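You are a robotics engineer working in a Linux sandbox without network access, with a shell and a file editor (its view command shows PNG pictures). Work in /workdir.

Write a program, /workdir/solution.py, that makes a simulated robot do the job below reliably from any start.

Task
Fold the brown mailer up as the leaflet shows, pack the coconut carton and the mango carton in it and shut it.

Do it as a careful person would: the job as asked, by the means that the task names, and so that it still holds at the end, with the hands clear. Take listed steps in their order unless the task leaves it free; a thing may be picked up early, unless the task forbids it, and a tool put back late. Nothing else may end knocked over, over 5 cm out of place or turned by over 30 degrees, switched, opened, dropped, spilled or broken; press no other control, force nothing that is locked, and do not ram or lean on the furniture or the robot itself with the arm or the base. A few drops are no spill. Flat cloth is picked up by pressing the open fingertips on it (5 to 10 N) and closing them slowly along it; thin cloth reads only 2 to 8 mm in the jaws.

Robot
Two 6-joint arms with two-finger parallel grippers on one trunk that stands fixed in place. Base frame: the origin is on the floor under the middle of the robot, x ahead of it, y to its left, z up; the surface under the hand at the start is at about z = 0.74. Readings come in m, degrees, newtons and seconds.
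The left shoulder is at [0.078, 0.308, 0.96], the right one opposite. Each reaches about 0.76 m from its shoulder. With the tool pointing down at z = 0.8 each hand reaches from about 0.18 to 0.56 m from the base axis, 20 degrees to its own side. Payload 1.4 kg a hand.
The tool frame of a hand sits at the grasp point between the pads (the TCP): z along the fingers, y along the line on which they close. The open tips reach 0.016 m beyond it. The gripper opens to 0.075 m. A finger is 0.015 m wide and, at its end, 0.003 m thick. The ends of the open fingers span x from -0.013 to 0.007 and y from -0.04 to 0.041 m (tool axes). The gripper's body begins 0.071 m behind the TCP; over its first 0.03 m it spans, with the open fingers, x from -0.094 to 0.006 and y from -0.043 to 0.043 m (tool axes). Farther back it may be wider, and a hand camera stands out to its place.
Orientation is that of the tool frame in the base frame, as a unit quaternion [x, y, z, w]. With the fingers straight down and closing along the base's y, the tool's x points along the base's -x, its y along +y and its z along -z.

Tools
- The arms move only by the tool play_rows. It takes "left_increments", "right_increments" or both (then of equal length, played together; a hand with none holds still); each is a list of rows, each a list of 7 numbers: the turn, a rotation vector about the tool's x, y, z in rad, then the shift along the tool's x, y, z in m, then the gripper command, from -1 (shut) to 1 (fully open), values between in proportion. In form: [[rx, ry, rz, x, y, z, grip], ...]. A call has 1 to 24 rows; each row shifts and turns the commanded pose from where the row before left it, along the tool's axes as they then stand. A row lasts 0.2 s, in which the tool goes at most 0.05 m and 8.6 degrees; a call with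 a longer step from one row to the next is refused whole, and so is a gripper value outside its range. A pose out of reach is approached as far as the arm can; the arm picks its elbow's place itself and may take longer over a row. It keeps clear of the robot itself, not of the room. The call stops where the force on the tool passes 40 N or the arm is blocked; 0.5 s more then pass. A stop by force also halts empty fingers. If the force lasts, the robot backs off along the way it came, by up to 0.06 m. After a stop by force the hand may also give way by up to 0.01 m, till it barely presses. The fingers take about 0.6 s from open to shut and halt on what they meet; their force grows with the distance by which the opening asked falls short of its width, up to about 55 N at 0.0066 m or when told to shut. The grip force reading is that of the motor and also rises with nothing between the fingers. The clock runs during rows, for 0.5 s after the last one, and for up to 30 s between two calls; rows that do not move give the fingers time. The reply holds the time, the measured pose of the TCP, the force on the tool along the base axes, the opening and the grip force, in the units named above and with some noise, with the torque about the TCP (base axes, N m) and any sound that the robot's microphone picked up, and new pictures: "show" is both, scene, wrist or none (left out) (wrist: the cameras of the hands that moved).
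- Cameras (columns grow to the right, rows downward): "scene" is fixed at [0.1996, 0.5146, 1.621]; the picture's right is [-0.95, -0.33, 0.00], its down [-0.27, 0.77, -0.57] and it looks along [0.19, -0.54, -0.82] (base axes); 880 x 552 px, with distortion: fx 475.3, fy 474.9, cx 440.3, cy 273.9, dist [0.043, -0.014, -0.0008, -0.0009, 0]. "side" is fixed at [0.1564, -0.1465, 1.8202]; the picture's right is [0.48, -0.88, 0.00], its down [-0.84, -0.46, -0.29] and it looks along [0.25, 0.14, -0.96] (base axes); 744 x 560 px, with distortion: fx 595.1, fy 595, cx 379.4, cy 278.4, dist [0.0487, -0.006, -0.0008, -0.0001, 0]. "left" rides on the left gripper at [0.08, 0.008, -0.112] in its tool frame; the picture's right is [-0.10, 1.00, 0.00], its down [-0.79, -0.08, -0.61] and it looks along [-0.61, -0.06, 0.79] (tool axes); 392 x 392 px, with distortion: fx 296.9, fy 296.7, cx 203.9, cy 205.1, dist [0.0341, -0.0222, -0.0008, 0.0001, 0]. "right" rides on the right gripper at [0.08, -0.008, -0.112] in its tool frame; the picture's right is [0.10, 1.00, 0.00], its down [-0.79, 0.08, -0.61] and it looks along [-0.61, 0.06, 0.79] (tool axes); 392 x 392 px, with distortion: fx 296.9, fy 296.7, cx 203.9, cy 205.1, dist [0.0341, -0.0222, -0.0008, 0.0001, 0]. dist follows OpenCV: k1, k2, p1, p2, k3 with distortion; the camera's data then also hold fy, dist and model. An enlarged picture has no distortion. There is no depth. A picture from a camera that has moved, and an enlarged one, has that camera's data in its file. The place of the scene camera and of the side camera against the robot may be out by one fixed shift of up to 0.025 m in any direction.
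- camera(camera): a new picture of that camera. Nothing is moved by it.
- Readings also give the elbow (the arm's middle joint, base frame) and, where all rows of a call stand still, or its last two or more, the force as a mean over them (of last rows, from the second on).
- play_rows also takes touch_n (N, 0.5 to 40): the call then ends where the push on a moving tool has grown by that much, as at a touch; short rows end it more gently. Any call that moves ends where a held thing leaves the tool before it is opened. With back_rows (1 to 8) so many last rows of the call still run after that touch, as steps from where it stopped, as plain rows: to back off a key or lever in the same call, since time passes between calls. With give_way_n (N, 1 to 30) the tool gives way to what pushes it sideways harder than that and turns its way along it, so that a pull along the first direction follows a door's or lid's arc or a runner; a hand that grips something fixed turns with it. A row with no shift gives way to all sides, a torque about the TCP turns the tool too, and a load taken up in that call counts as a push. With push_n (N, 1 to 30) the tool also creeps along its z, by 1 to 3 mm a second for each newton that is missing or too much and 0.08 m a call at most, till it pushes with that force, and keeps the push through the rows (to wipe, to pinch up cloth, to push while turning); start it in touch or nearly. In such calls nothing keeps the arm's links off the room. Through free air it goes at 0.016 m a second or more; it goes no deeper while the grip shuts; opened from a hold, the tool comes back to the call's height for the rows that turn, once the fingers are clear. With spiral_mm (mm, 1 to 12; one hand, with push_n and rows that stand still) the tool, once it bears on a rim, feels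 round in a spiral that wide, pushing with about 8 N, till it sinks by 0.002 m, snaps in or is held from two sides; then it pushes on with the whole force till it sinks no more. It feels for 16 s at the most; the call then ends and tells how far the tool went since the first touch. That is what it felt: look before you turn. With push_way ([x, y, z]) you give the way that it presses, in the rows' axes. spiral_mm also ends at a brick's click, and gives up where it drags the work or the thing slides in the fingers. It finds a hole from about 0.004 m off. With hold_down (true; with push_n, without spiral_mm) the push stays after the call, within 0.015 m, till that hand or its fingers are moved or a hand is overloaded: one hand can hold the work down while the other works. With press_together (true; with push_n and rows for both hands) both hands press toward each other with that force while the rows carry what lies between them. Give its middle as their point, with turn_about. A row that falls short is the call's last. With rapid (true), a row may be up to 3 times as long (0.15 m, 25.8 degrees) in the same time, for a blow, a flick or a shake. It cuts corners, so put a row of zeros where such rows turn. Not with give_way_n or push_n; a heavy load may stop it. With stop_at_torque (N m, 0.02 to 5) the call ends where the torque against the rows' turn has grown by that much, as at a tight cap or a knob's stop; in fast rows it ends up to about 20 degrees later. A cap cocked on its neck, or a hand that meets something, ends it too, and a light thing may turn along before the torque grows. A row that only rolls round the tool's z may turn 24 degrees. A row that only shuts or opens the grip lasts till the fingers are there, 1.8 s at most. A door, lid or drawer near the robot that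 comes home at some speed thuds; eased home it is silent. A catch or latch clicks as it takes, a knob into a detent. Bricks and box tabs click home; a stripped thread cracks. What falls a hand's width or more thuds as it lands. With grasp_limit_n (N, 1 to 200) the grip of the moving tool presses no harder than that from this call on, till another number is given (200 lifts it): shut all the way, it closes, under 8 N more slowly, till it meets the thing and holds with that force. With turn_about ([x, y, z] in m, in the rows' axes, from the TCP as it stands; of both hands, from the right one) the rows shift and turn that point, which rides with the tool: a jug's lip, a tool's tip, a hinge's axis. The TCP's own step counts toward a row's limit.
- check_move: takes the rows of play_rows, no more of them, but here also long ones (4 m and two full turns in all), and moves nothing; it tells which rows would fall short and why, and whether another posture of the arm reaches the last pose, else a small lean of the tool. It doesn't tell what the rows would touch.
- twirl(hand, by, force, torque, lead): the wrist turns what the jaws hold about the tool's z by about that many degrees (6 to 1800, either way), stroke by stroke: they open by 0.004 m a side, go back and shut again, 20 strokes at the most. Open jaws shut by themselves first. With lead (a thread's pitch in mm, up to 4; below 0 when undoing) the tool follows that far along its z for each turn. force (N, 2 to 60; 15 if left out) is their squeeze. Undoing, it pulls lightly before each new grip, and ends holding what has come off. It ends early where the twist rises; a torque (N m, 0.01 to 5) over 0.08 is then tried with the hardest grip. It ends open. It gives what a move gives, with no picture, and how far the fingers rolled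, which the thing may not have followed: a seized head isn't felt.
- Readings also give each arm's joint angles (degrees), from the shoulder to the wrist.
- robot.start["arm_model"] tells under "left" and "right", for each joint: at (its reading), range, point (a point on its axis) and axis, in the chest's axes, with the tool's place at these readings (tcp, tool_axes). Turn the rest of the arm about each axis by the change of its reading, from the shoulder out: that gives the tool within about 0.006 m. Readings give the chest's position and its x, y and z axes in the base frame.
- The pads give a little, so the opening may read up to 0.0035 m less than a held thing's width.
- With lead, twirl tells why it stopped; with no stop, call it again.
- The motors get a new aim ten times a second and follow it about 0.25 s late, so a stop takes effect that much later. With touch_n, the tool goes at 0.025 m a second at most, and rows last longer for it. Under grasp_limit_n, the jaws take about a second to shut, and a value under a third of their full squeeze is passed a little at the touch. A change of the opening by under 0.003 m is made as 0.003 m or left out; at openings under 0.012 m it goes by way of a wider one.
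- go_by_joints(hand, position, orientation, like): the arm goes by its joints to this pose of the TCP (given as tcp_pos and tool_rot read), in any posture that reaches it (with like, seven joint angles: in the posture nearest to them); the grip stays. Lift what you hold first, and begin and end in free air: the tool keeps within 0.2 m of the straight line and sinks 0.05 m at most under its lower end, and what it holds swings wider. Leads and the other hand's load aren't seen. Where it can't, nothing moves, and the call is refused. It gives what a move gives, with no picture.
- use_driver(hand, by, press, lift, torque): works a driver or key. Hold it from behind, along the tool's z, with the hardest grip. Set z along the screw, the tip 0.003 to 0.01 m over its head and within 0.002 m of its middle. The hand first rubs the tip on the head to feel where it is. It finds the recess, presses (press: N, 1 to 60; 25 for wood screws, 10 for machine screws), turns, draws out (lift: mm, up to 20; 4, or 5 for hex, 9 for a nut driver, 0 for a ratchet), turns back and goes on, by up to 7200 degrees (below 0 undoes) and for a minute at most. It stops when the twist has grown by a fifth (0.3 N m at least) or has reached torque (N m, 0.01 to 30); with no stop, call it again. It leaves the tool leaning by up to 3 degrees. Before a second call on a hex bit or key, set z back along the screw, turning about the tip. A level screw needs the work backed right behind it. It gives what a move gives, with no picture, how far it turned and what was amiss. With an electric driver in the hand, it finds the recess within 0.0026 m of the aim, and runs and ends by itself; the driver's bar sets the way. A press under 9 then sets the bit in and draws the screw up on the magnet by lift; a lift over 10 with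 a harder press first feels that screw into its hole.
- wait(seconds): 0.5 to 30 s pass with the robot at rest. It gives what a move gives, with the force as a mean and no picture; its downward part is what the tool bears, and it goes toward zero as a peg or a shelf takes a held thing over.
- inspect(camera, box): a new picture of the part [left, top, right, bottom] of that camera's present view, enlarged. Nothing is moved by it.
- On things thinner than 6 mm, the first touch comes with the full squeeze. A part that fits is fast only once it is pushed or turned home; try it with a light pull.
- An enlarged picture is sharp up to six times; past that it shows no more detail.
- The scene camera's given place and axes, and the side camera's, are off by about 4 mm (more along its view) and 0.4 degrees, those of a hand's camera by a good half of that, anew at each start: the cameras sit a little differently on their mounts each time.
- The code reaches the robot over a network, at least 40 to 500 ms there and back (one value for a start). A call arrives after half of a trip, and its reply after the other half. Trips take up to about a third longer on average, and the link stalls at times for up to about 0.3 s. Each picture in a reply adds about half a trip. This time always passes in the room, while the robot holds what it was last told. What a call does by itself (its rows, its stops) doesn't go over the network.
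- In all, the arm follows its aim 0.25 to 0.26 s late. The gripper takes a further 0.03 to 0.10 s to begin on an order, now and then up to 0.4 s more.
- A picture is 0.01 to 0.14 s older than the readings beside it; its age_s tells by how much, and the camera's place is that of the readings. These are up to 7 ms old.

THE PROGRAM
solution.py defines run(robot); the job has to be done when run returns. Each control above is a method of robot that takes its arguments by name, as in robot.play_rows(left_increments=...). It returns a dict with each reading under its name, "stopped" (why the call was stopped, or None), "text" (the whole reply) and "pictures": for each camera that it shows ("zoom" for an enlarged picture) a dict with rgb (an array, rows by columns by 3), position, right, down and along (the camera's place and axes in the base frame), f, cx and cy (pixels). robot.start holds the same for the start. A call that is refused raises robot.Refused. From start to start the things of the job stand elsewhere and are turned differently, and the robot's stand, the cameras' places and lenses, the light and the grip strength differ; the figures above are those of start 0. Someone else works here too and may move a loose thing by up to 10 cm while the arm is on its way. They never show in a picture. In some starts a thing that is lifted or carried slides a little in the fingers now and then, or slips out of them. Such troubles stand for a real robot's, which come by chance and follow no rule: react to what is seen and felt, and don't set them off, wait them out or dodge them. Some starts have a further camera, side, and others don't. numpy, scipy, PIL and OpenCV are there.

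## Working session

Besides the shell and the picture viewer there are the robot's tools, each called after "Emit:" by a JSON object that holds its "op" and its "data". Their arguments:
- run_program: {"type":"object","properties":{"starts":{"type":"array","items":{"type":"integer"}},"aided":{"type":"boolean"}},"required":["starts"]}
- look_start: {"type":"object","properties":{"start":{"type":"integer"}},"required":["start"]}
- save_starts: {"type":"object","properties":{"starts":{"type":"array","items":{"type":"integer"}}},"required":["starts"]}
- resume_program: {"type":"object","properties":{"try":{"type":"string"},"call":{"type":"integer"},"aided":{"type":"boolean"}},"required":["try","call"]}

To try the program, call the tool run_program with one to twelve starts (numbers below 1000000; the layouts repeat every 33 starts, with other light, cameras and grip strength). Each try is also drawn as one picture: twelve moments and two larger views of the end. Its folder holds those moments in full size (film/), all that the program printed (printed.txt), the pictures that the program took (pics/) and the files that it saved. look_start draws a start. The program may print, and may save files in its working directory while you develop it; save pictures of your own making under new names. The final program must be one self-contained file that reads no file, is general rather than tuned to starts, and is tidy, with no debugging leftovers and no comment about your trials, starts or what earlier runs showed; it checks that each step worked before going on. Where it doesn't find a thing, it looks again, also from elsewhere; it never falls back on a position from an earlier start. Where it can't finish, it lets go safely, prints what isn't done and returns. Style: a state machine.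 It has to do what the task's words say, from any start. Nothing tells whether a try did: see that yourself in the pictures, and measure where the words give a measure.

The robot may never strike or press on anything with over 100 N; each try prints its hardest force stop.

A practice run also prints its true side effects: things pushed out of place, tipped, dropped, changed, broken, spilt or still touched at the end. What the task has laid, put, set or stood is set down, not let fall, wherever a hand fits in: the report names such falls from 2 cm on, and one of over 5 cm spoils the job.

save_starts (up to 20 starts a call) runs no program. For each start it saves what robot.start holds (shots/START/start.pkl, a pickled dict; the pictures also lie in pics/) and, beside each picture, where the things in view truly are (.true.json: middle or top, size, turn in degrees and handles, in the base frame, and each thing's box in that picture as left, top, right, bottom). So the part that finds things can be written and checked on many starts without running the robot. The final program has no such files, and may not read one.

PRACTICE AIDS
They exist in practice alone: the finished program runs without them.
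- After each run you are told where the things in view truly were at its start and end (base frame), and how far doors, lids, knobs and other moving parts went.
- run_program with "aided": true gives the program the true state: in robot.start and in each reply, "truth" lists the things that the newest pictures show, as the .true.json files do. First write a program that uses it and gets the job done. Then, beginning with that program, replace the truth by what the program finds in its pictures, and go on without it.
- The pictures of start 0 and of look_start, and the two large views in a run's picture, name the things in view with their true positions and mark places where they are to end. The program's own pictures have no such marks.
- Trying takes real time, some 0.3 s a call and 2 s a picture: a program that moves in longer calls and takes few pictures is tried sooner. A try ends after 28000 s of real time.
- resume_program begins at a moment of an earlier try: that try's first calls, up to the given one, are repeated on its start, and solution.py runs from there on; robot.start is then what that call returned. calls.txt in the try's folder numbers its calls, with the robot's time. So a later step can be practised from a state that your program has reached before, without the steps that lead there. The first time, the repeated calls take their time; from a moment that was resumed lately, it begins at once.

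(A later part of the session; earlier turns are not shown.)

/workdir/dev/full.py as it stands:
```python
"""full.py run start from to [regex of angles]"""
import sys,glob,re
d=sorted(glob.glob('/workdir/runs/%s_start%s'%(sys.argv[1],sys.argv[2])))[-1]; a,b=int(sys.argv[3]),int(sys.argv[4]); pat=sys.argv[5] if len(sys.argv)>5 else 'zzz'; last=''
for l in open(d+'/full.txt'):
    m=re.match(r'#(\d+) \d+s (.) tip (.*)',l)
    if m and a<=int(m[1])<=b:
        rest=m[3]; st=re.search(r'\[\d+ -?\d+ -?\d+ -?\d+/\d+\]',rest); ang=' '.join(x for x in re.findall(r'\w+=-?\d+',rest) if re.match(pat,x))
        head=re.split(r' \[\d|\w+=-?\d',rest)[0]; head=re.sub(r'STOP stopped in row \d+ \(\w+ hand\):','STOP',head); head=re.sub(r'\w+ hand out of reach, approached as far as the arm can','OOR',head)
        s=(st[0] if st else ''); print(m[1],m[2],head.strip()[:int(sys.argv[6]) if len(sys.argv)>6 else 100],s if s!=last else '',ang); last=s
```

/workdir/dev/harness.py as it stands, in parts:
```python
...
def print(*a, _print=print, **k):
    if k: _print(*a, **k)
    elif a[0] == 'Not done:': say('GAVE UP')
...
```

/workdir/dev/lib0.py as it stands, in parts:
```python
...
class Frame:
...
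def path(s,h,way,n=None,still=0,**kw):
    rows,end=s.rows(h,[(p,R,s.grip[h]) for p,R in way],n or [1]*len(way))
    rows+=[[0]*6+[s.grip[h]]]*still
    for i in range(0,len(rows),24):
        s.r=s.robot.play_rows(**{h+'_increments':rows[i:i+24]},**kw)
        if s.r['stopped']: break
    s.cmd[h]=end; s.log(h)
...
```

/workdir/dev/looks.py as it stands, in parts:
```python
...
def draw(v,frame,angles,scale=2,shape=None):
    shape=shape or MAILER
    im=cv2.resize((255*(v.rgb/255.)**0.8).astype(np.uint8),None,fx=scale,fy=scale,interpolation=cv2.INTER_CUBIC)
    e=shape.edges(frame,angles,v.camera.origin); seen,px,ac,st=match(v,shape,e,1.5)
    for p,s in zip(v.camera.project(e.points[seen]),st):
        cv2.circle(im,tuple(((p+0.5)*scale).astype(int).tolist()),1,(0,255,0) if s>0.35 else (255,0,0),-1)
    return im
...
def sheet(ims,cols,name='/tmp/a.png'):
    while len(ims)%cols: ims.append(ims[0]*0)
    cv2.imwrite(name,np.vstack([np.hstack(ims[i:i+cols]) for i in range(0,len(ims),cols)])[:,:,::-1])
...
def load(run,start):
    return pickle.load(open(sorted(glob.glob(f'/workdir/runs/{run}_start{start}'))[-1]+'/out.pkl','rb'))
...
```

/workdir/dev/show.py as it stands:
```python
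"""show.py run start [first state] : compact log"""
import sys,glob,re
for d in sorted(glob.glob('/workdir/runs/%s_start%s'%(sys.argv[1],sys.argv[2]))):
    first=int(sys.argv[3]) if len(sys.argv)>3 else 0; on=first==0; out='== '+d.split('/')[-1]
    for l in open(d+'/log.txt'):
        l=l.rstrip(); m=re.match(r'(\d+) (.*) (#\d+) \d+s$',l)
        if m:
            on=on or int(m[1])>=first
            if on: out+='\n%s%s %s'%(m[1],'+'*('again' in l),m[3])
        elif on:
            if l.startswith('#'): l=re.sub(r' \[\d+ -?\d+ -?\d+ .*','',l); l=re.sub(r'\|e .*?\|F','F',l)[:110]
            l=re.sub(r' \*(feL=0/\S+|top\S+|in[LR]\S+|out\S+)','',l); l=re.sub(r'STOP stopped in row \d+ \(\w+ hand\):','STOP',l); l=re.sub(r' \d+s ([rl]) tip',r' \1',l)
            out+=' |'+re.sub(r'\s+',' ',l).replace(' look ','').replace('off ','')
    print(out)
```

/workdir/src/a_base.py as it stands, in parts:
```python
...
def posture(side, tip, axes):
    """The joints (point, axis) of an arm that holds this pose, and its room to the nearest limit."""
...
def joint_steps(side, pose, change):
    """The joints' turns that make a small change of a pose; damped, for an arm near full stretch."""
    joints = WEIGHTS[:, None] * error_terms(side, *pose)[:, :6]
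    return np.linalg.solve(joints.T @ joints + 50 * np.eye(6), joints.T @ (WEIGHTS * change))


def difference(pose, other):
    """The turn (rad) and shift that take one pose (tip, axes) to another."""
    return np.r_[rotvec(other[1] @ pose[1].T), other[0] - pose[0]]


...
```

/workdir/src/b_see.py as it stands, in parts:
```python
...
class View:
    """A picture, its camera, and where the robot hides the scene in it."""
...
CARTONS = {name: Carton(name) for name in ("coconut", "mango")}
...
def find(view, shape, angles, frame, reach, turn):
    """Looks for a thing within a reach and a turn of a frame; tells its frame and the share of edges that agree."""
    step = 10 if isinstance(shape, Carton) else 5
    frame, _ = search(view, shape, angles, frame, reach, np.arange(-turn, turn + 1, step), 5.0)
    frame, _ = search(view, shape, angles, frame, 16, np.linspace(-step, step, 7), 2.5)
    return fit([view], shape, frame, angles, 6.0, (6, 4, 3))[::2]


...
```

View /workdir/runs/079_start14/film.png

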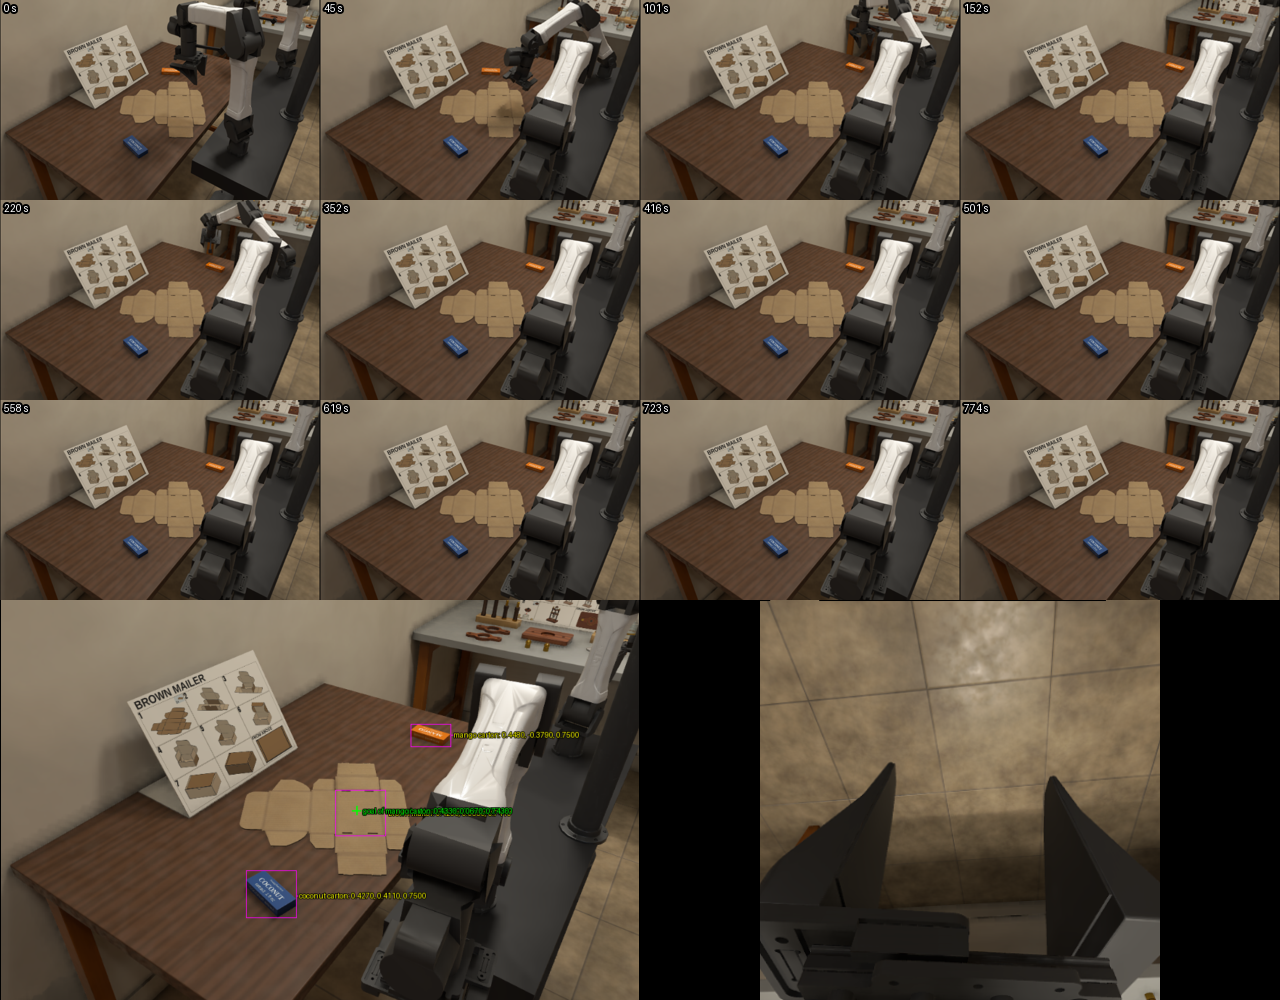

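```bash
cd /workdir; python dev/show.py 079 12 5; python dev/show.py 079 19 | cut -c1-400; ls shots | wc -l
```

```text
== 079_start12
5 #169 |#178 r 21 -13 55 F -1 -0 1 |g 31 STOP the force on the tool passed its  | TROUBLE stopped in row 8 (left hand): the force on the tool passed its limit at 40 N #178 |R [388 -3 -88] 1 -0 -0.3 a0.80 front=61/61 feR=9/9
5+ #190 |R [389 -3 -88] 1 0 -0.3 a0.92 feR=10/9 |R [389 -4 -87] 0 -1 0.1 a0.83 front=88/87 feR=-5/-4
6 #217 |R [368 2 -88] 0 0 -0.4 a0.81
7 #230 |R [368 3 -88] -0 1 0.2 a0.84 feR=-5/-4 |R [369 2 -88] 1 0 0.0 a0.83 feR=90/91 front=84/84
8 #261 |R [369 2 -88] 0 0 0.1 a0.85 beR=89/90
9 #280 |R [368 2 -88] -0 0 -0.3 a0.77 outR=47/47 inR=11/11 topR=0/1
10 #305 |L [369 2 -88] 0 -0 -0.3 a0.78 feL=-12/-13 |L [368 1 -88] -0 -0 -0.4 a0.82 feL=90/96 front=82/81
11 #338 |L [370 0 -90] -1 0 -0.5 a0.84 beL=33/32
11+ #361 |L [371 0 -89] 0 0 -0.2 a0.74 beL=38/38
11+ #375 |L [370 -0 -90] -0 -0 -0.1 a0.77 beL=39/39
11+ #389 |L [370 -0 -89] -0 -0 0.0 a0.75 beL=40/40 | TROUBLE None #403 |GAVE UP
== 079_start19
0 #0 | calibrated 11111111 [554 175 147.7] minus truth 7.9 -13.3 -2.3
1 #25 | TROUBLE the mango carton isn't in the hand #33
1+ #36 | took mango right (34, -14) gap 49.4 |#47 r -270 387 50 F 1 0 0 |g 21 STOP the held thing left the tool; the | TROUBLE the mango carton isn't in the hand #48
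1+ #50 | took mango right (24, 0) gap 45.1
2 #119 | calibrated 11011111111111101111111111 [408 -9 -92.4] minus truth 3.3 -16.3 -2.4
3 #177 |R [409 -10 -93] -0 -1 -0.4 a0.87 |R [409 -10 -93] 1 -1 -0.4 a0.91 front=19/16 feR=26/27
4 #211 |R [409 -9 -93] 1 -0 -0.3 a0.94 feR=9/9 front=14/11
5 #219 |R [413 -11 -91] 0 -1 -0.2 a0.89 front=87/87 feR=-5/-5
5+ #234 |R [413 -10 -91] 0 -1 -0.2 a0.85 front=94/94 feR=-38/-38
6 #250 |R [377 1 -92] 1 1 -0.3 a0.85
7 #263 |R [377 1 -92] 1 1 -0.8 a0.76 feR=-39/-38 |R [377 0 -92] 1 1 -0.7 a0.75 feR=88/89 front=89/89
8 #293 |R [377 1 -92] 1 2 -0.6 a0.84 beR=87/88
9 #316 |R [377 1 -92] 1 1 -0.3 a0.79 outR=44/43 inR=13/13 topR=2/3
10 #339 |L [376 2 -92] 0 2 -0.3 a0.80 feL=-37/-38 | TROUBLE something is in the left hand's way #361 |L [376 2 -92] -1 3 -0.6 a0.75 feL=-19/-22 front=89/92
10+ #374 |L [377 2 -92] 0 2 -0.4 a0.81 feL=-20/-22 |L [375 2 -93] -1 2 -0.7 a0.80 feL=88/94 front=89/90
11 #400 |L [376 1 -94] -1 2 -0.8 a0.85 beL=88/90
12 #419 |R [376 2 -91] 0 1 -0.8 a0.73 back=90/89
13 #455 |R [380 -2 -89] 1 -2 -0.7 a0.56 front=93/92 back=90/89
14 #468
15 #468 |#482 r 89 23 23 F -1 -0 -0 |g 10 STOP the held thing left the tool; t |#486 r 89 21 12 F 1 -5 19 |g 10 heard: click, click |L [381 -2 -89] -1 1 -0.6 a0.72 beL=72/73
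16 #498 |L [384 -9 -90] -0 2 -0.5 a0.71 outL=43/? inL=2/3 topL=6/7
17 #525 |#538 l -83 22 21 F 0 -0 1 |g 24 STOP the held thing left the tool; the |#541 l -90 25 25 F 0 0 -2 |g 9 STOP the held thing left the tool; the  |#553 l -89 22 20 F -1 -1 -1 |g 13 STOP the held thing left the tool; t |#557 l -91 24 14 F -1 -6 23 |g 10 heard: click, click |L [385 0 -90] -0 3 -0.1 a0.62 outL=82/90 back=89/?
18 #572 | took coconut left (0, 0) gap 45.4 |L [389 -1 -87] -0 1 -0.5 a0.64
19 #598 | took mango right (0, 0) gap 45.1 |#610 r 178 -15 42 F 2 -0 1 |g 32 STOP the held thing left the tool; t | TROUBLE the mango carton isn't in the hand #611 |R [390 -2 -87] 0 1 -0.2 a0.76
19+ #621 | took mango right (0, 0) gap 45.1 |R [395 -6 -90] 1 0 -0.9 a0.67
20 #650 |R [395 -5 -90] 1 1 -0.6 a0.69 |L [395 -5 -90] -1 1 -0.6 a0.63 |L [395 -5 -90] -0 0 -0.8 a0.63 wL=86/93
21 #679 |L [395 -5 -90] -0 1 -0.2 a0.62 *wL=86/93 |R [397 -5 -91] -1 1 -0.2 a0.67 *wL=86/93 |R [397 -5 -90] -0 1 -1.0 a0.68 wR=93/94 *wL=86/93
22 #712 |R [398 -6 -90] 0 1 -1.1 a0.71 tuck=66/? lid=-8/-8 *wL=86/93
23 #727 |L [397 -5 -90] -1 1 -0.6 a0.64 *wL=86/93 |R [398 -6 -90] -0 0 -0.7 a0.75 lid=-7/-8 tuck=66/62 *wL=86/93 |R [397 -6 -90] -1 0 -0.8 a0.77 lid=88/86 tuck=94/93 *wL=86/93
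24 #772 |R [397 -6 -90] -1 1 -0.7 a0.73 lid=92/90 tuck=84/90 *wL=86/92
25 #784 |R [397 -6 -90] -1 1 -0.3 a0.74 lid=92/? tuck=84/? *wL=86/92 |DONE 1642s [395 10 1 -87/0] beL=90 beR=90 feL=90 feR=90 inL=89 inR=90 outL=90 outR=90 topL=90 topR=89 wL=92 wR=94
33
```

```bash
cd /workdir; python dev/full.py 079 12 169 190 'front' 110;  python dev/full.py 079 12 338 372 'beL|back|feL' 110; echo; python dev/full.py 079 19 400 416 'beL|back|feL' 110
```

```text
170 r 25 -104 99 |e 1 -1 -1 |F -1 1 -1 |g 51 |O -1 -1 23 [381 -1 1 -90/0] front=11
171 r 26 -103 19 |e 2 0 -1 |F -1 0 1 |g 51 |O -2 -0 23  front=11
172 r 22 -101 21 |e -2 2 1 |F 1 -2 0 |g 51 |O -2 0 23  front=11
173 r 23 -103 21 |e -1 -0 1 |F -0 0 -3 |g 51 |O -2 -1 23  front=11
174 r 24 -105 13 |e 0 -3 1 |F 1 -0 2 |g 51 |O -2 -0 23  front=11
175 r 21 -86 32 |e -3 -2 1 |F 0 -5 -1 |g 48 |O -2 -0 23  front=26
176 r 23 -68 54 |e -1 -4 1 |F 0 -7 1 |g 39 |O -3 0 23 [383 -2 1 -89/0] front=55
177 r 22 -32 62 |e -2 5 3 |F 1 -6 -0 |g 31 |O -2 -0 23  front=96
178 r 21 -13 55 |e -3 -4 8 |F -1 -0 1 |g 31 STOP the force on the tool passed its limit a [388 -2 1 -89/0] front=116
179 r 19 -18 55 |e -2 -5 -1 |F 0 -0 1 |g 31  front=112
180 r 19 -21 54 |e -2 -7 -1 |F 0 0 1 |g 31  front=109
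181 r 50 -32 148 |e -3 -8 -2 |F -1 -0 -2 |g 31 [389 -3 1 -87/0] front=61
182 r 194 -41 173 |e -6 -11 3 |F 0 -2 -1 |g 75  front=61
183 l -10 27 11 |e 12 -1 11 |F -1 -3 1 |g 0 [389 -3 2 -87/0] front=61
184 l -9 26 12 |e 13 -2 11 |F -0 -2 1 |g 0  front=61
185 l -34 32 107 |e 8 4 8 |F 1 1 -1 |g 0  front=61
186 l -200 -26 164 |e 0 4 -6 |F -1 2 0 |g 75  front=61
187 r 140 -73 139 |e -0 -3 -1 |F 1 -2 -0 |g 75  front=61
189 r 171 -23 148 |e 1 -3 -2 |F 0 1 -0 |g 75  front=61
339 l -125 78 93 |e 7 -9 -8 |F -0 -4 0 |g 32 |O 0 -1 23 [370 2 1 -88/0] feL=96
340 l -119 77 36 |e 15 -9 -8 |F -2 0 1 |g 32 |O 0 -1 22  feL=96
341 l -127 84 12 |e 7 -3 -4 |F 0 0 -0 |g 32 |O 0 -2 23  feL=96
342 l -132 84 11 |e 2 -2 -4 |F 1 3 -2 |g 32 |O 1 -0 23  feL=96
343 l -134 87 15 |e 0 1 -0 |F 0 -1 -1 |g 32 |O 1 -1 23  feL=96
344 l -132 87 4 |e 2 0 5 |F -1 1 15 |g 31 |O -0 -1 24  feL=96
345 l -113 91 32 |e -20 4 -0 |F -5 2 0 |g 32 |O 0 0 24 [372 0 1 -89/0] beL=32 feL=96
346 l -113 91 33 |e -20 4 -0 |F -5 2 0 |g 32 |O 0 -0 23  beL=32 feL=96
347 l -141 89 22 |e -0 3 -1 |F 1 2 -0 |g 32 |O 1 -0 26  beL=13
348 l -135 86 13 |e 3 -1 -9 |F 1 -1 2 |g 32 |O 1 -1 25  beL=13 feL=96
349 l -136 86 16 |e 1 -0 -6 |F 1 -1 -1 |g 32 |O 1 -1 25  beL=13 feL=96
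350 l -137 89 23 |e 1 2 2 |F 0 3 -2 |g 32 |O 1 -1 24  beL=13
351 l -137 86 22 |e 1 -1 0 |F -0 3 -1 |g 32 |O 1 -0 25  beL=13 feL=96
352 l -135 85 12 |e 3 -2 6 |F -3 -0 7 |g 31 |O 0 -1 24  beL=13 feL=96
353 l -105 87 44 |e -3 0 3 |F -1 1 -2 |g 32 |O 2 -2 25  beL=48 feL=96
354 l -38 93 52 |e -2 6 24 |F -2 -2 1 |g 32 |O 0 -0 25  beL=32 feL=96
356 l -93 90 63 |e -10 3 14 |F 1 3 -2 |g 32 |O 2 -2 25  beL=32 feL=96
357 l -92 91 69 |e -9 4 14 |F 0 1 -1 |g 32 |O 1 -0 25  beL=32 feL=96
358 l -164 -66 151 |e -24 4 11 |F 2 1 -0 |g 75 |O 1 -2 25  beL=32 feL=96
360 l -173 -19 153 |e -3 1 3 |F 1 2 -0 |g 75 |O 1 -0 22  beL=32 feL=96
362 l -131 78 100 |e 14 -8 -14 |F -0 -2 0 |g 32 |O 1 -0 23  beL=32 feL=96
363 l -135 88 41 |e 10 2 -3 |F -0 -0 2 |g 32 |O -0 -1 22  beL=32
364 l -139 86 41 |e 6 -1 -3 |F 1 3 -1 |g 32 |O 0 -1 22  beL=32
365 l -142 86 42 |e 3 -0 -2 |F -1 -1 -1 |g 32 |O 1 -1 22  beL=32
366 l -143 87 44 |e 2 1 0 |F -0 4 -0 |g 32 |O 1 -0 22  beL=32
367 l -101 90 46 |e 1 4 4 |F 1 1 -3 |g 32 |O -0 -1 22  beL=55 feL=96
368 l -32 96 51 |e 3 9 26 |F -2 -3 1 |g 32 |O 1 -2 24  beL=38 feL=96
370 l -89 91 64 |e -6 4 15 |F 2 4 -1 |g 32 |O 2 -0 24  beL=38 feL=96
371 l -89 93 70 |e -5 6 15 |F 0 1 -2 |g 32 |O 1 -1 24  beL=38 feL=96
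372 l -157 -63 151 |e -17 7 11 |F 2 1 0 |g 75 |O 1 -1 24  beL=38 feL=96

401 l -133 88 103 |e -0 2 2 |F -0 -1 -0 |g 32 |O 2 -1 23 [373 16 1 -89/0] feL=94
402 l -133 87 45 |e 1 1 1 |F 0 0 1 |g 32 |O 1 -1 24  feL=94
403 l -133 87 15 |e 1 1 -0 |F -0 -0 2 |g 32 |O 1 -1 24  feL=94
404 l -132 86 6 |e 2 -1 7 |F -1 -1 13 |g 32 |O 1 -1 22  feL=94
405 l -115 88 29 |e -22 2 -5 |F -7 1 2 |g 32 |O 1 -1 23 [374 15 1 -90/0] beL=27 feL=94
406 l -115 88 30 |e -22 2 -4 |F -7 0 0 |g 32 |O 1 -1 24  beL=27 feL=94
407 l -141 86 22 |e 0 -0 -2 |F 1 3 -1 |g 32 |O 2 -1 23  beL=10 feL=94
408 l -139 88 21 |e -1 1 -1 |F 0 -1 1 |g 32 |O 1 -0 23  beL=10 feL=94
409 l -137 87 20 |e 1 0 -1 |F 0 -1 0 |g 32 |O 1 -1 23  beL=10 feL=94
410 l -135 85 13 |e 3 -2 7 |F -4 -2 9 |g 32 |O -0 -0 23  beL=10 feL=94
411 l -103 84 39 |e -1 -2 -2 |F -1 -0 -2 |g 32 |O 1 -1 24  beL=45 feL=94
412 l -32 86 28 |e 4 -1 1 |F -2 -5 1 |g 32 |O 2 -1 24  beL=153 feL=94
414 l -84 85 47 |e -1 -1 -2 |F 1 4 -1 |g 32 |O 1 -1 24  beL=90 feL=94
415 l -82 88 70 |e 1 1 -1 |F 0 -0 -1 |g 32 |O 1 -1 24  beL=90 feL=94
416 l -141 -73 138 |e -1 -3 -2 |F 0 2 0 |g 75 |O 1 -1 23  beL=90 feL=94
```

```bash
cd /workdir; python dev/full.py 079 19 25 60 'zzz' 140;  python dev/full.py 079 19 598 612 'zzz' 140; python dev/full.py 079 19 345 362 'feL|front' 120; cat runs/079_start19/printed.txt | head -30
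```

```text
27 r -173 350 101 |e 2 0 1 |F 2 3 -1 |g 75 [546 188 1 150/0] 
29 r -268 273 59 |e -0 2 -1 |F 4 4 1 |g 75  
30 r -267 271 42 |e 1 -1 1 |F -0 -1 0 |g 75  
32 r -268 271 16 |e -0 -1 1 |F 1 2 1 |g 75  
33 r -273 267 21 |e -5 -5 6 |F -0 -2 8 |g 0  
34 r -272 267 95 |e -5 -5 5 |F 2 2 1 |g 0  
35 r -97 885 188 |e -161 -21 -32 |F -1 2 -0 |g 57  
36 r 64 907 220 |e -1 1 -0 |F -0 2 0 |g 75  
38 r -171 347 102 |e 1 -3 2 |F 4 2 -1 |g 75  
40 r -283 248 63 |e 2 -2 3 |F 1 0 1 |g 75  
41 r -286 252 40 |e -1 2 -1 |F -1 -1 2 |g 75  
42 r -285 250 41 |e 0 0 -0 |F 2 4 -1 |g 75  
44 r -284 249 14 |e 1 -0 -1 |F 4 4 2 |g 75  
45 r -287 249 14 |e -2 -0 -1 |F 2 4 0 |g 49  
46 r -285 251 49 |e 0 1 -4 |F -0 0 -2 |g 49  
47 r -270 387 50 |e -53 -132 -3 |F 1 0 0 |g 21 STOP the held thing left the tool; the comma  
48 r -221 519 53 |e -4 0 -0 |F -3 -0 -1 |g 0  
49 r -223 517 90 |e -6 -1 0 |F 0 0 -1 |g 0  
50 r 63 909 219 |e -2 3 -1 |F 0 -0 -1 |g 75  
52 r -213 385 99 |e 0 -4 -1 |F 4 3 -0 |g 75  
54 r -282 346 52 |e 0 -2 -1 |F 3 4 0 |g 75  
55 r -284 349 36 |e -2 0 2 |F 1 0 1 |g 75  
56 r -282 348 34 |e 0 -1 -0 |F -0 1 -1 |g 75  
58 r -282 348 8 |e -0 -0 0 |F 1 -1 2 |g 75  
59 r -283 348 7 |e -1 -0 -1 |F 3 2 -1 |g 45  
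60 r -281 347 42 |e 1 -2 -4 |F -1 -1 -2 |g 45  
599 l -573 -346 221 |e 4 -3 1 |F 1 0 -2 |g 73 [386 14 1 -84/0] 
600 r 362 -22 98 |e -3 -4 -2 |F -1 -3 -1 |g 75  
602 r 382 36 51 |e -3 -5 -2 |F -1 -3 -0 |g 75  
603 r 386 40 32 |e 1 -1 -2 |F 0 1 -0 |g 75  
604 r 386 42 33 |e 1 1 -1 |F 0 -1 -1 |g 75  
606 r 385 42 8 |e 0 1 0 |F 0 -1 0 |g 75  
607 r 384 43 7 |e -1 2 -1 |F -1 -1 -0 |g 45  
608 r 384 41 40 |e -1 -0 0 |F -0 1 -2 |g 45  
609 r 266 -18 41 |e -4 7 1 |F 0 2 -1 |g 45  
610 r 178 -15 42 |e -2 5 2 |F 2 -0 1 |g 32 STOP the held thing left the tool; the comma  
611 r 181 -18 41 |e 1 2 1 |F -1 1 -0 |g 15  
612 r 180 -18 41 |e 0 2 1 |F -1 2 -1 |g 0  
345 r 51 -29 15 |e 1 -1 1 |F 1 0 2 |g 0 [373 16 1 -89/0] feL=-38 front=89
346 r 50 -26 13 |e -0 2 -1 |F 2 -2 1 |g 0  feL=-38 front=89
347 r 48 -29 13 |e -2 -1 -1 |F 1 -0 -1 |g 0  feL=-38 front=89
348 r 52 -27 14 |e 2 1 -0 |F -3 2 -1 |g 0  feL=-38 front=89
349 r 52 -29 3 |e 2 -1 5 |F 2 -3 14 |g 0  feL=-38 front=89
350 r 53 -29 3 |e 3 -1 0 |F 0 -2 8 |g 0  feL=-38 front=89
351 r 53 -29 1 |e 3 -1 -2 |F 0 -1 26 |g 0  feL=-38 front=89
352 l -139 -69 141 |e 1 1 1 |F -0 -2 -1 |g 74 |O -0 -1 23  feL=-38 front=89
354 l -170 -20 151 |e -0 0 1 |F 1 1 0 |g 74 |O 0 -0 24  feL=-38 front=89
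356 l -102 -91 92 |e -2 4 3 |F 1 2 -0 |g 2 |O -0 -1 24  feL=-38 front=89
357 l -100 -93 89 |e 0 1 0 |F 1 1 -0 |g 0 |O -0 -1 23  feL=-38 front=89
358 l -104 -99 6 |e -4 -4 -3 |F -2 -2 1 |g 0 |O 1 -1 24  feL=-32 front=91
359 l -103 -96 8 |e -3 -2 -1 |F -0 -1 -2 |g 0 |O 0 -1 22  feL=-30 front=92
360 l -103 -96 8 |e -3 -2 -1 |F -1 -0 -1 |g 0 |O 0 -1 23  feL=-30 front=92
361 l -95 -90 12 |e 5 5 3 |F -1 -0 -1 |g 0 |O 1 0 23  feL=-22 front=92
362 l -95 -90 12 |e 4 4 3 |F -1 -1 -0 |g 0 |O 1 -1 22  feL=-23 front=92
```

```bash
cd /workdir; for s in 1 2 3 5 7 8 9 18; do echo -n "$s: "; python dev/show.py 079 $s | grep -E '^(5|7|10|13)\+? ' | sed -E 's/\[[-0-9 ]+\] [-0-9. ]+ a0\.[0-9]+//g; s/ #[0-9]+//' | tr '\n' ' ' ; echo; done; grep -h STOP runs/079*/log.txt | grep -v "left the tool" | cut -c1-170
```

```text
1: 5 |R  front=89/89 feR=-17/-17 7 |R  feR=-22/-17 |R  feR=88/89 front=86/86 10 |L  feL=-19/-21 |L  feL=88/91 front=85/84 13 |R  front=88/89 back=90/89 
2: 5 |R  front=89/88 feR=-16/-16 7 |R  feR=-17/-16 |R  feR=90/91 front=86/85 10 |L  feL=-19/-20 |L  feL=91/91 front=85/84 13 |R  front=91/89 back=89/89 
3: 5 |R  front=90/89 feR=-17/-17 7 |R  feR=-16/-17 |R  feR=89/91 front=86/86 10 |L  feL=-19/-21 |L  feL=92/93 front=86/86 13 |R  front=90/90 back=86/86 
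5: 5 |R  front=87/86 feR=-4/-3 5+ |R  front=97/96 feR=-44/-44 7 |R  feR=-46/-44 | TROUBLE something is in the right hand's way #250 |R  feR=-35/-34 front=96/96 7+ |R  feR=-36/-34 |R  feR=91/92 front=91/91 10 |L  feL=-45/-43 |L  feL=81/88 front=93/92 13 |R  front=96/92 back=89/89 *feL=81/87 
7: 5 |R  front=91/91 feR=-29/-29 7 |R  feR=-28/-29 |R  feR=87/88 front=87/86 10 |L  feL=-30/-29 |L  feL=92/91 front=88/86 13 |R  front=95/91 back=89/88 
8: 5 |R  front=88/88 feR=-9/-9 7 |R  feR=-10/-9 |R  feR=90/91 front=85/84 10 |L  feL=-17/-16 |L  feL=87/87 front=85/84 13 |R  front=89/88 back=89/88 
9: 5 |R  front=90/90 feR=-23/-22 7 |R  feR=-22/-22 |R  feR=89/90 front=87/87 10 |L  feL=-25/-25 |L  feL=88/90 front=85/85 13 |R  front=93/90 back=90/88 
18: 5 |R  front=90/90 feR=-27/-26 7 |R  feR=-26/-26 |R  feR=86/88 front=87/87 10 |L  feL=-28/-28 |L  feL=86/90 front=88/87 13 |R  front=96/91 back=88/88 
#153 365s r tip 137 -86 11 |e 35 -3 -31 |F 3 -0 6 |g 32 |O -2 -0 7 STOP stopped in row 7 (right hand): the force on the tool passed its limit   [378 -5 1 -92/0] feR=10
#207 484s r tip 135 -84 11 |e 33 -1 -31 |F 3 0 6 |g 32 |O -2 0 7 STOP stopped in row 7 (right hand): the force on the tool passed its limit   [378 -6 1 -92/0] feR=16
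#178 405s r tip 21 -13 55 |e -3 -4 8 |F -1 -0 1 |g 31 STOP stopped in row 8 (left hand): the force on the tool passed its limit a  [388 -2 1 -89/0] feR=3 front=116
#359 863s l tip -97 68 49 |e -7 1 -1 |F 1 1 -0 |g 46 STOP stopped in row 1 (right hand): the force on the tool passed its limit   [375 5 1 -90/0] back=36 beL=77 beR=90 fe
#559 1282s r tip -15 18 31 |e -15 19 4 |F 0 0 -1 |g 55 STOP stopped in row 2 (right hand): the arm was blocked (hand on something   [407 10 2 -87/0] back=88 beL=90 beR=90
```

```bash
cd /workdir; python dev/full.py 079 3 345 372 'back' 110; python dev/full.py 079 3 548 566 'zzz' 110; grep -A12 -i "true\|side eff" runs/079_start3/printed.txt | head -5; cat runs/079*/full.txt | grep -o '|O [-0-9]* [-0-9]* [-0-9]*' | awk '{f=sqrt($2*$2+$3*$3+$4*$4); h[int(f/2)*2]++} END{for(k in h) print k,h[k]}' | sort -n | tr '\n' ';'
```

```text
345 l -99 68 45 |e -2 -6 -3 |F 1 3 -3 |g 2 |O 1 -0 24 [372 6 2 -88/0] back=33
346 l -99 53 47 |e -2 -4 -4 |F -0 1 -2 |g 2 |O 1 -2 26  back=51
348 l -96 80 43 |e 1 1 -2 |F 1 -1 -5 |g 2 |O 1 -3 24 [376 4 2 -91/0] back=27
349 l -84 80 47 |e 7 1 -0 |F -1 -2 0 |g 46 |O 1 -2 23 [375 4 1 -90/0] back=24
350 l -92 61 95 |e 0 1 -1 |F -1 -3 -0 |g 46 |O 1 -1 24  back=24
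351 l -90 78 46 |e 1 -3 0 |F -1 -4 0 |g 46 |O -0 -2 24  back=24
352 l -91 81 45 |e -1 -0 -1 |F -2 -3 1 |g 46 |O 1 -1 24  back=24
353 l -97 81 42 |e 0 -0 -2 |F 1 2 -1 |g 2 |O 0 -2 24  back=23
354 l -95 69 47 |e 2 -1 -3 |F 1 2 -1 |g 2 |O 1 -1 24  back=37
355 l -100 48 48 |e -3 -5 -3 |F 1 2 -3 |g 2 |O 1 0 24 [372 6 2 -88/0] back=55
356 l -100 34 44 |e -3 -4 -3 |F -1 1 -1 |g 2 |O 1 -1 24  back=74
358 l -97 69 48 |e -0 1 -2 |F -1 -2 -5 |g 2 |O 1 -0 25 [375 5 2 -90/0] back=40
359 l -97 68 49 |e -7 1 -1 |F 1 1 -0 |g 46 STOP the force on the tool passed its limit [375 5 1 -90/0] back=36
360 l -97 68 49 |e 0 -0 -0 |F 0 1 -1 |g 46  back=36
361 l -97 68 49 |e -0 -0 -0 |F 1 1 -0 |g 46  back=36
362 l -107 53 150 |e 2 1 3 |F 1 2 -1 |g 46  back=36
363 l -201 -30 169 |e -1 0 -1 |F -0 2 0 |g 73 |O -1 -1 6  back=36
364 r 48 -23 11 |e -3 4 9 |F -1 0 -1 |g 0  back=36
365 r 48 -23 11 |e -4 4 10 |F -1 1 -1 |g 0  back=36
366 r 45 -35 111 |e -7 6 10 |F 1 -1 -1 |g 0  back=36
367 r 200 -25 179 |e -0 5 9 |F -0 -2 -1 |g 75  
368 r 138 -70 143 |e -2 0 3 |F 1 -1 -1 |g 75  
370 r 169 -20 154 |e -1 -0 4 |F 0 -1 -1 |g 75  
372 r 47 -27 100 |e -3 1 5 |F 2 -2 0 |g 0  back=36
548 r 291 9 43 |e 21 34 3 |F -0 2 -2 |g 45 [394 6 1 -86/0] 
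549 r 269 -14 43 |e -1 11 3 |F -0 3 -3 |g 45  
550 r 179 -14 41 |e -1 6 1 |F 1 -3 0 |g 45  
551 r 181 -21 93 |e 5 -3 -1 |F -0 0 -2 |g 45  
552 r 59 -6 94 |e -1 2 0 |F 2 -3 -1 |g 45  
553 r 2 -0 97 |e 2 2 3 |F 2 -3 -1 |g 45  
554 r -3 3 59 |e -3 4 -0 |F 1 -1 1 |g 45 [394 6 2 -86/0] 
555 r -2 1 60 |e -2 2 0 |F 2 -2 0 |g 45  
556 r -0 -1 60 |e -0 0 0 |F -2 2 -0 |g 45 [394 6 1 -86/0] 
557 r -15 19 51 |e -15 20 9 |F 2 -3 4 |g 45 [398 5 3 -84/1] 
558 r -25 30 41 |e -25 31 13 |F 2 -1 4 |g 45 [401 4 6 -82/5] 
559 r -15 18 31 |e -15 19 4 |F 0 0 -1 |g 55 STOP the arm was blocked (hand on something [407 10 2 -87/0] 
560 r -18 -2 110 |e -3 4 6 |F -2 3 -1 |g 0 [408 10 1 -87/0] 
561 r -17 -2 110 |e -3 4 6 |F -1 3 -0 |g 0  
562 r -17 -2 110 |e -2 4 6 |F -0 0 -1 |g 32  
563 r -4 -6 193 |e -0 3 4 |F -0 0 -1 |g 32  
564 r 202 -29 169 |e 2 1 -1 |F -1 1 -1 |g 75  
565 l -352 -25 186 |e -152 5 16 |F 1 -1 -0 |g 75  
566 l -197 -36 173 |e 3 -6 3 |F 0 -2 -0 |g 75  
4 1;6 181;8 87;10 27;12 3;14 6;16 78;18 413;20 164;22 822;24 922;26 15;
```

```bash
cd /workdir; python dev/show.py 079 3 17; python dev/full.py 079 3 515 547 'zzz' 110; cat > /tmp/v.py <<'E'
import sys; sys.path.insert(0,'/workdir/dev')
from looks import *
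o=load('079',3); ks=[k for k in o if 'pack' in k]; print(ks)
ims=[cv2.resize((255*(p['rgb']/255.)**0.8).astype(np.uint8),None,fx=1.3,fy=1.3) for k in ks for p in o[k]['views']]
sheet(ims,2)
E
python /tmp/v.py
```

```text
== 079_start3
17 #475 |#491 l -86 33 28 F -0 0 -0 |g 12 STOP the held thing left the tool; th |#492 l -87 24 22 F 0 1 2 |g 10 heard: click, click |L [388 4 -89] -1 2 -0.3 a0.64 outL=83/90 back=89/?
18 #511 | took coconut left (0, 0) gap 45.1 |L [392 3 -87] -0 1 -0.7 a0.66
19 #537 | took mango right (12, 0) gap 45.1 |#559 r -15 18 31 F 0 0 -1 |g 55 STOP the arm was blocked (hand on som | TROUBLE stopped in row 2 (right hand): the arm was blocked (hand on something outside); the commanded pose is now the #559 |R [405 7 -88] -1 1 -0.3 a0.63
20 #570 |R [406 7 -88] -1 0 -0.2 a0.64 |L [409 8 -88] 1 0 -0.3 a0.65 |L [409 7 -88] -0 0 -0.6 a0.67 wL=94/93
21 #601 |L [409 7 -88] -0 -0 -0.9 a0.64 |R [412 6 -88] 1 0 -0.1 a0.68 |R [412 7 -88] -0 1 -0.1 a0.68 wR=89/89
22 #634 |R [414 7 -87] -0 0 -0.0 a0.72 tuck=65/? lid=-10/-10
23 #649 |L [413 7 -88] -1 -0 -1.1 a0.67 |R [414 8 -87] -1 1 0.2 a0.72 lid=-9/-10 tuck=65/62 |R [414 8 -87] -1 1 0.2 a0.72 lid=90/88 tuck=101/91
24 #694 |R [414 6 -87] -1 -1 0.1 a0.73 lid=93/91 tuck=90/89
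25 #707 |R [414 6 -87] -0 -2 -0.1 a0.71 lid=91/? tuck=111/? |DONE 1604s [416 11 1 -87/0] beL=90 beR=90 feL=90 feR=90 inL=88 inR=89 outL=90 outR=90 topL=91 topR=91 wL=93 wR=89
516 l -368 72 54 |e 2 -2 1 |F 0 -3 0 |g 72 [390 6 1 -89/0] 
517 l -370 74 33 |e -1 0 -1 |F 0 0 0 |g 72  
519 l -371 74 9 |e -1 -0 1 |F 0 1 2 |g 72  
520 l -371 74 8 |e -1 -0 -0 |F -0 1 3 |g 45  
521 l -371 73 38 |e -1 -1 -2 |F -0 0 -2 |g 45  
522 l -270 -23 40 |e 0 2 -0 |F 1 2 -2 |g 45  
523 l -179 -20 39 |e 1 0 -1 |F -1 -2 -1 |g 45  
524 l -178 -17 94 |e -2 1 -0 |F -0 -1 -2 |g 45  
525 l -60 -7 94 |e -0 1 -0 |F -2 -1 -0 |g 45  
526 l -1 -4 95 |e -1 -2 1 |F -4 -3 -1 |g 45  
527 l 1 3 38 |e 1 4 -0 |F -0 0 -1 |g 45 [395 6 1 -86/0] 
528 l 1 -2 37 |e 1 -1 -2 |F 4 2 -2 |g 45 [395 7 1 -86/0] 
529 l -0 0 40 |e -0 1 1 |F 3 4 -2 |g 45  
530 l 1 -2 22 |e 1 -1 1 |F 0 -0 -0 |g 45  
531 l 1 -2 9 |e 1 -1 3 |F 1 0 2 |g 45  
532 l 1 -1 10 |e 1 -0 3 |F -1 0 0 |g 55 [394 6 1 -86/0] 
533 l 1 -6 111 |e 1 0 1 |F -0 1 -1 |g 55  
534 l -203 -29 171 |e -3 1 1 |F 0 3 -1 |g 75  
536 l -159 -60 153 |e 1 0 3 |F 0 3 -0 |g 75  
538 l -571 -348 222 |e 2 -2 2 |F 1 0 -2 |g 75  
539 r 433 47 103 |e -5 -1 3 |F -2 -3 0 |g 75  
541 r 465 110 57 |e 2 -2 4 |F -1 -4 1 |g 75  
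542 r 463 113 33 |e -0 1 -1 |F -2 -4 -0 |g 75  
543 r 463 113 34 |e 0 1 0 |F 0 4 -0 |g 75  
545 r 462 112 10 |e -1 1 2 |F -1 -1 0 |g 75  
546 r 463 114 8 |e 0 2 -0 |F -2 -3 1 |g 45  
547 r 461 110 37 |e -2 -2 -3 |F 1 0 -3 |g 45  
['537_pack the coconut carton', '570_pack the mango carton']
```

View /tmp/a.png

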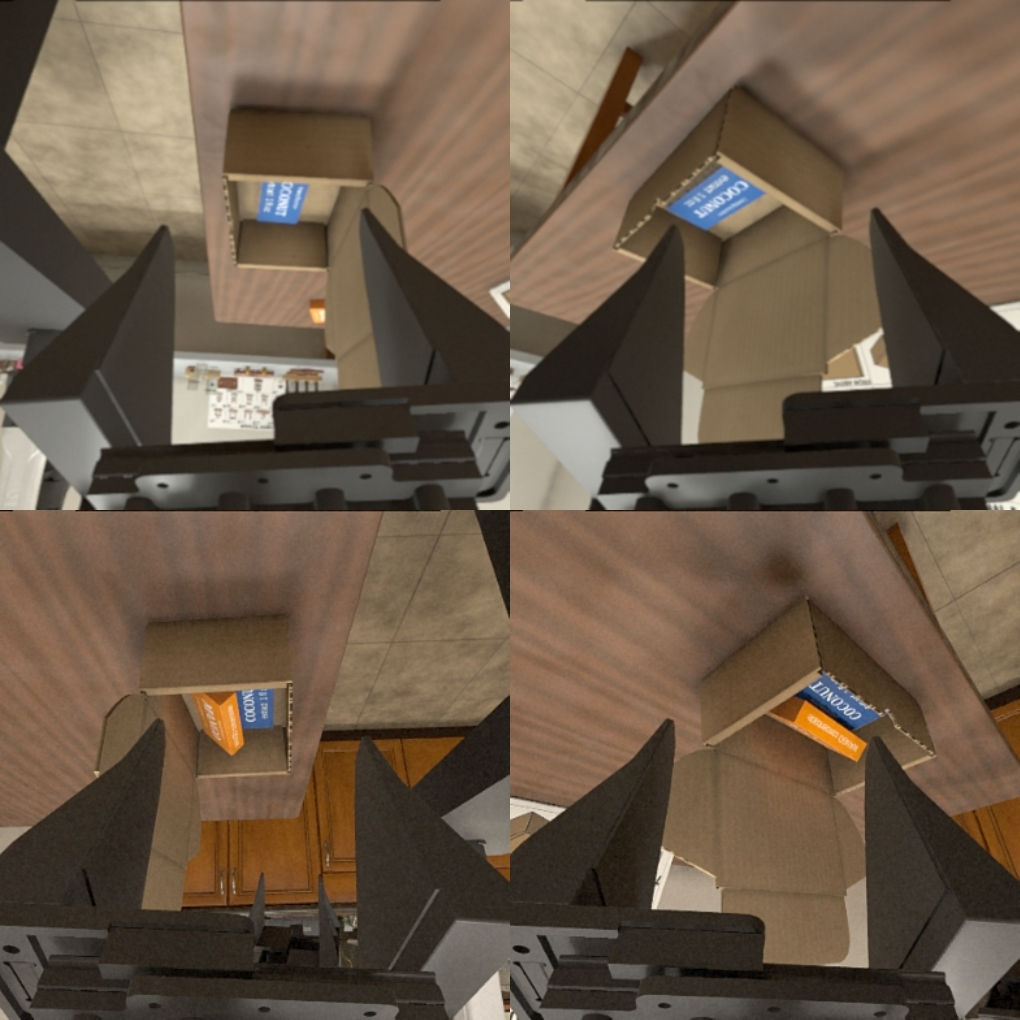

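```bash
cd /workdir; cat > /tmp/v.py <<'E'
import sys; sys.path.insert(0,'/workdir/dev')
from looks import *
np.set_printoptions(precision=1,suppress=True,linewidth=200)
D=pickle.load(open('runs/079_start3/data.pkl','rb'))
for side,sent,read,F,T,stop,n in D:
    if 552<=n<=561:
        d=difference(sent,read); print(n,read[0],'read-sent',np.degrees(d[:3]),d[3:],'F',F,'T',np.round(T*10),'joint',np.degrees(joint_steps(side,sent,d)),'room %.0f'%posture(side,*read)[1], 'z',read[1][:,2].round(2)*100)
E
python /tmp/v.py; sed -n '555,561p' runs/079_start3/calls.txt | cut -c1-250; for s in 1 2 5 7 8 9 18 19; do python dev/show.py 079 $s | grep -E '^(18|19)\+? ' | grep -o 'took [a-z]* [a-z]* ([-0-9, ]*)' | tr '\n' ' '; echo; done
```

```text
552 [394.8 -43.6  96.3] read-sent [ 1.7 -2.6 -1. ] [10.3  3.2  6.8] F [-2.7 -2.2 -1.1] T [ 0.  0. -0.] joint [-0.4 -1.4  0.7 -2.5 -0.4  0.6] room 40 z [ -0.  24. -97.]
553 [396.   14.4  99.6] read-sent [ 1.9 -2.5 -0.7] [12.   2.5 10.6] F [-2.5 -2.3 -0.7] T [ 0. -0.  0.] joint [-0.7 -1.5  0.2 -1.8 -0.3 -0. ] room 34 z [ -1.  25. -97.]
554 [398.4  19.3  62.1] read-sent [ 1.6 -3.1 -1.2] [15.5  2.9 13.5] F [-0.5 -0.8  0.8] T [ 0. -0.  0.] joint [-0.7 -1.6 -0.3 -1.5 -1.1  0.4] room 41 z [  1.  26. -96.]
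555 [396.8  18.3  62.6] read-sent [ 2.  -3.7 -2.1] [18.8  5.6 12.9] F [-2.  -2.3  0.3] T [ 0. -0. -0.] joint [-0.7 -1.5 -0.5 -2.4 -1.2  1.3] room 40 z [ -0.  26. -97.]
556 [395.3  16.9  62.7] read-sent [ 2.2 -4.1 -2.3] [19.3  6.3 11.6] F [ 1.7  1.6 -0.1] T [ 1. -1. -0.] joint [-0.6 -1.6  0.1 -3.3 -1.4  1.6] room 42 z [ -0.  26. -97.]
557 [414.   32.6  54.4] read-sent [ 5.2 -7.1 -2.2] [36.7 19.2 24. ] F [-2.7 -1.8  4. ] T [ 3. -3. -0.] joint [-1.  -2.4 -1.5 -5.  -1.3  1.1] room 42 z [  6.  31. -95.]
558 [425.1  43.4  45.4] read-sent [ 7.6 -9.4 -2.1] [48.6 29.8 28.9] F [-0.7 -1.6  4.3] T [ 3. -4. -0.] joint [-1.2 -2.9 -1.8 -7.5 -1.2  0.8] room 42 z [  9.  35. -93.]
559 [413.2  32.7  35.1] read-sent [ 4.8 -6.9 -2.1] [36.8 19.1 18.6] F [ 0.1 -0.1 -0.9] T [-0.  1.  0.] joint [-1.  -1.6 -1.6 -5.2 -1.5  1. ] room 43 z [  5.  31. -95.]
560 [393.5  34.  114.3] read-sent [ 2.  -1.2  0.6] [4.8 6.4 2.8] F [ 2.5  1.8 -1.2] T [ 0. -0.  0.] joint [-0.1 -0.6  0.7 -2.3  0.7 -0.6] room 43 z [  7.  33. -94.]
561 [393.2  33.6 114.3] read-sent [ 2.  -1.2  0.6] [4.5 6.  2.8] F [ 2.5  1.3 -0.4] T [ 0. -0.  0.] joint [-0.1 -0.7  0.9 -2.4  0.7 -0.6] room 43 z [  7.  33. -94.]
555 1276.4 s play_rows
556 1277.7 s play_rows
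557 1279.4 s play_rows
558 1281.2 s play_rows
559 1282.3 s play_rows
560 1284.2 s play_rows
561 1285.2 s play_rows
took coconut left (0, 0) took mango right (0, 0) 
took coconut left (0, 0) took mango right (0, 0) 
took coconut left (0, 0) took mango right (0, 0) 
took coconut left (0, 0) took mango right (0, 0) 
took coconut left (0, 0) took mango right (0, 0) 
took coconut left (0, 0) took mango right (0, 0) 
took coconut left (0, 0) took mango right (0, 0) 
took coconut left (0, 0) took mango right (0, 0) took mango right (0, 0) 
```

```bash
cd /workdir; ls shots/14 shots/14/pics; cat > /tmp/v.py <<'E'
import sys; sys.path.insert(0,'/workdir/dev')
from looks import *
s=pickle.load(open('shots/14/start.pkl','rb')); v=View(s['pictures']['scene'])
fr,ag=find(v,CARTONS['mango'],{},Frame(600,-584,0),60,90); print(fr.origin,fr.yaw,ag)
im=draw(v,fr,{},2,CARTONS['mango']); cv2.imwrite('/tmp/a.png',im[:600,700:1760,::-1])
E
python /tmp/v.py
```

```text
shots/14:
pics
start.pkl

shots/14/pics:
000_left.json
000_left.png
000_left.true.json
000_right.json
000_right.png
000_right.true.json
000_scene.json
000_scene.png
000_scene.true.json
000_side.json
000_side.png
000_side.true.json
[ 567.3785582  -556.30840053    0.        ] -63.67315042916124 0.5276381909547738
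```

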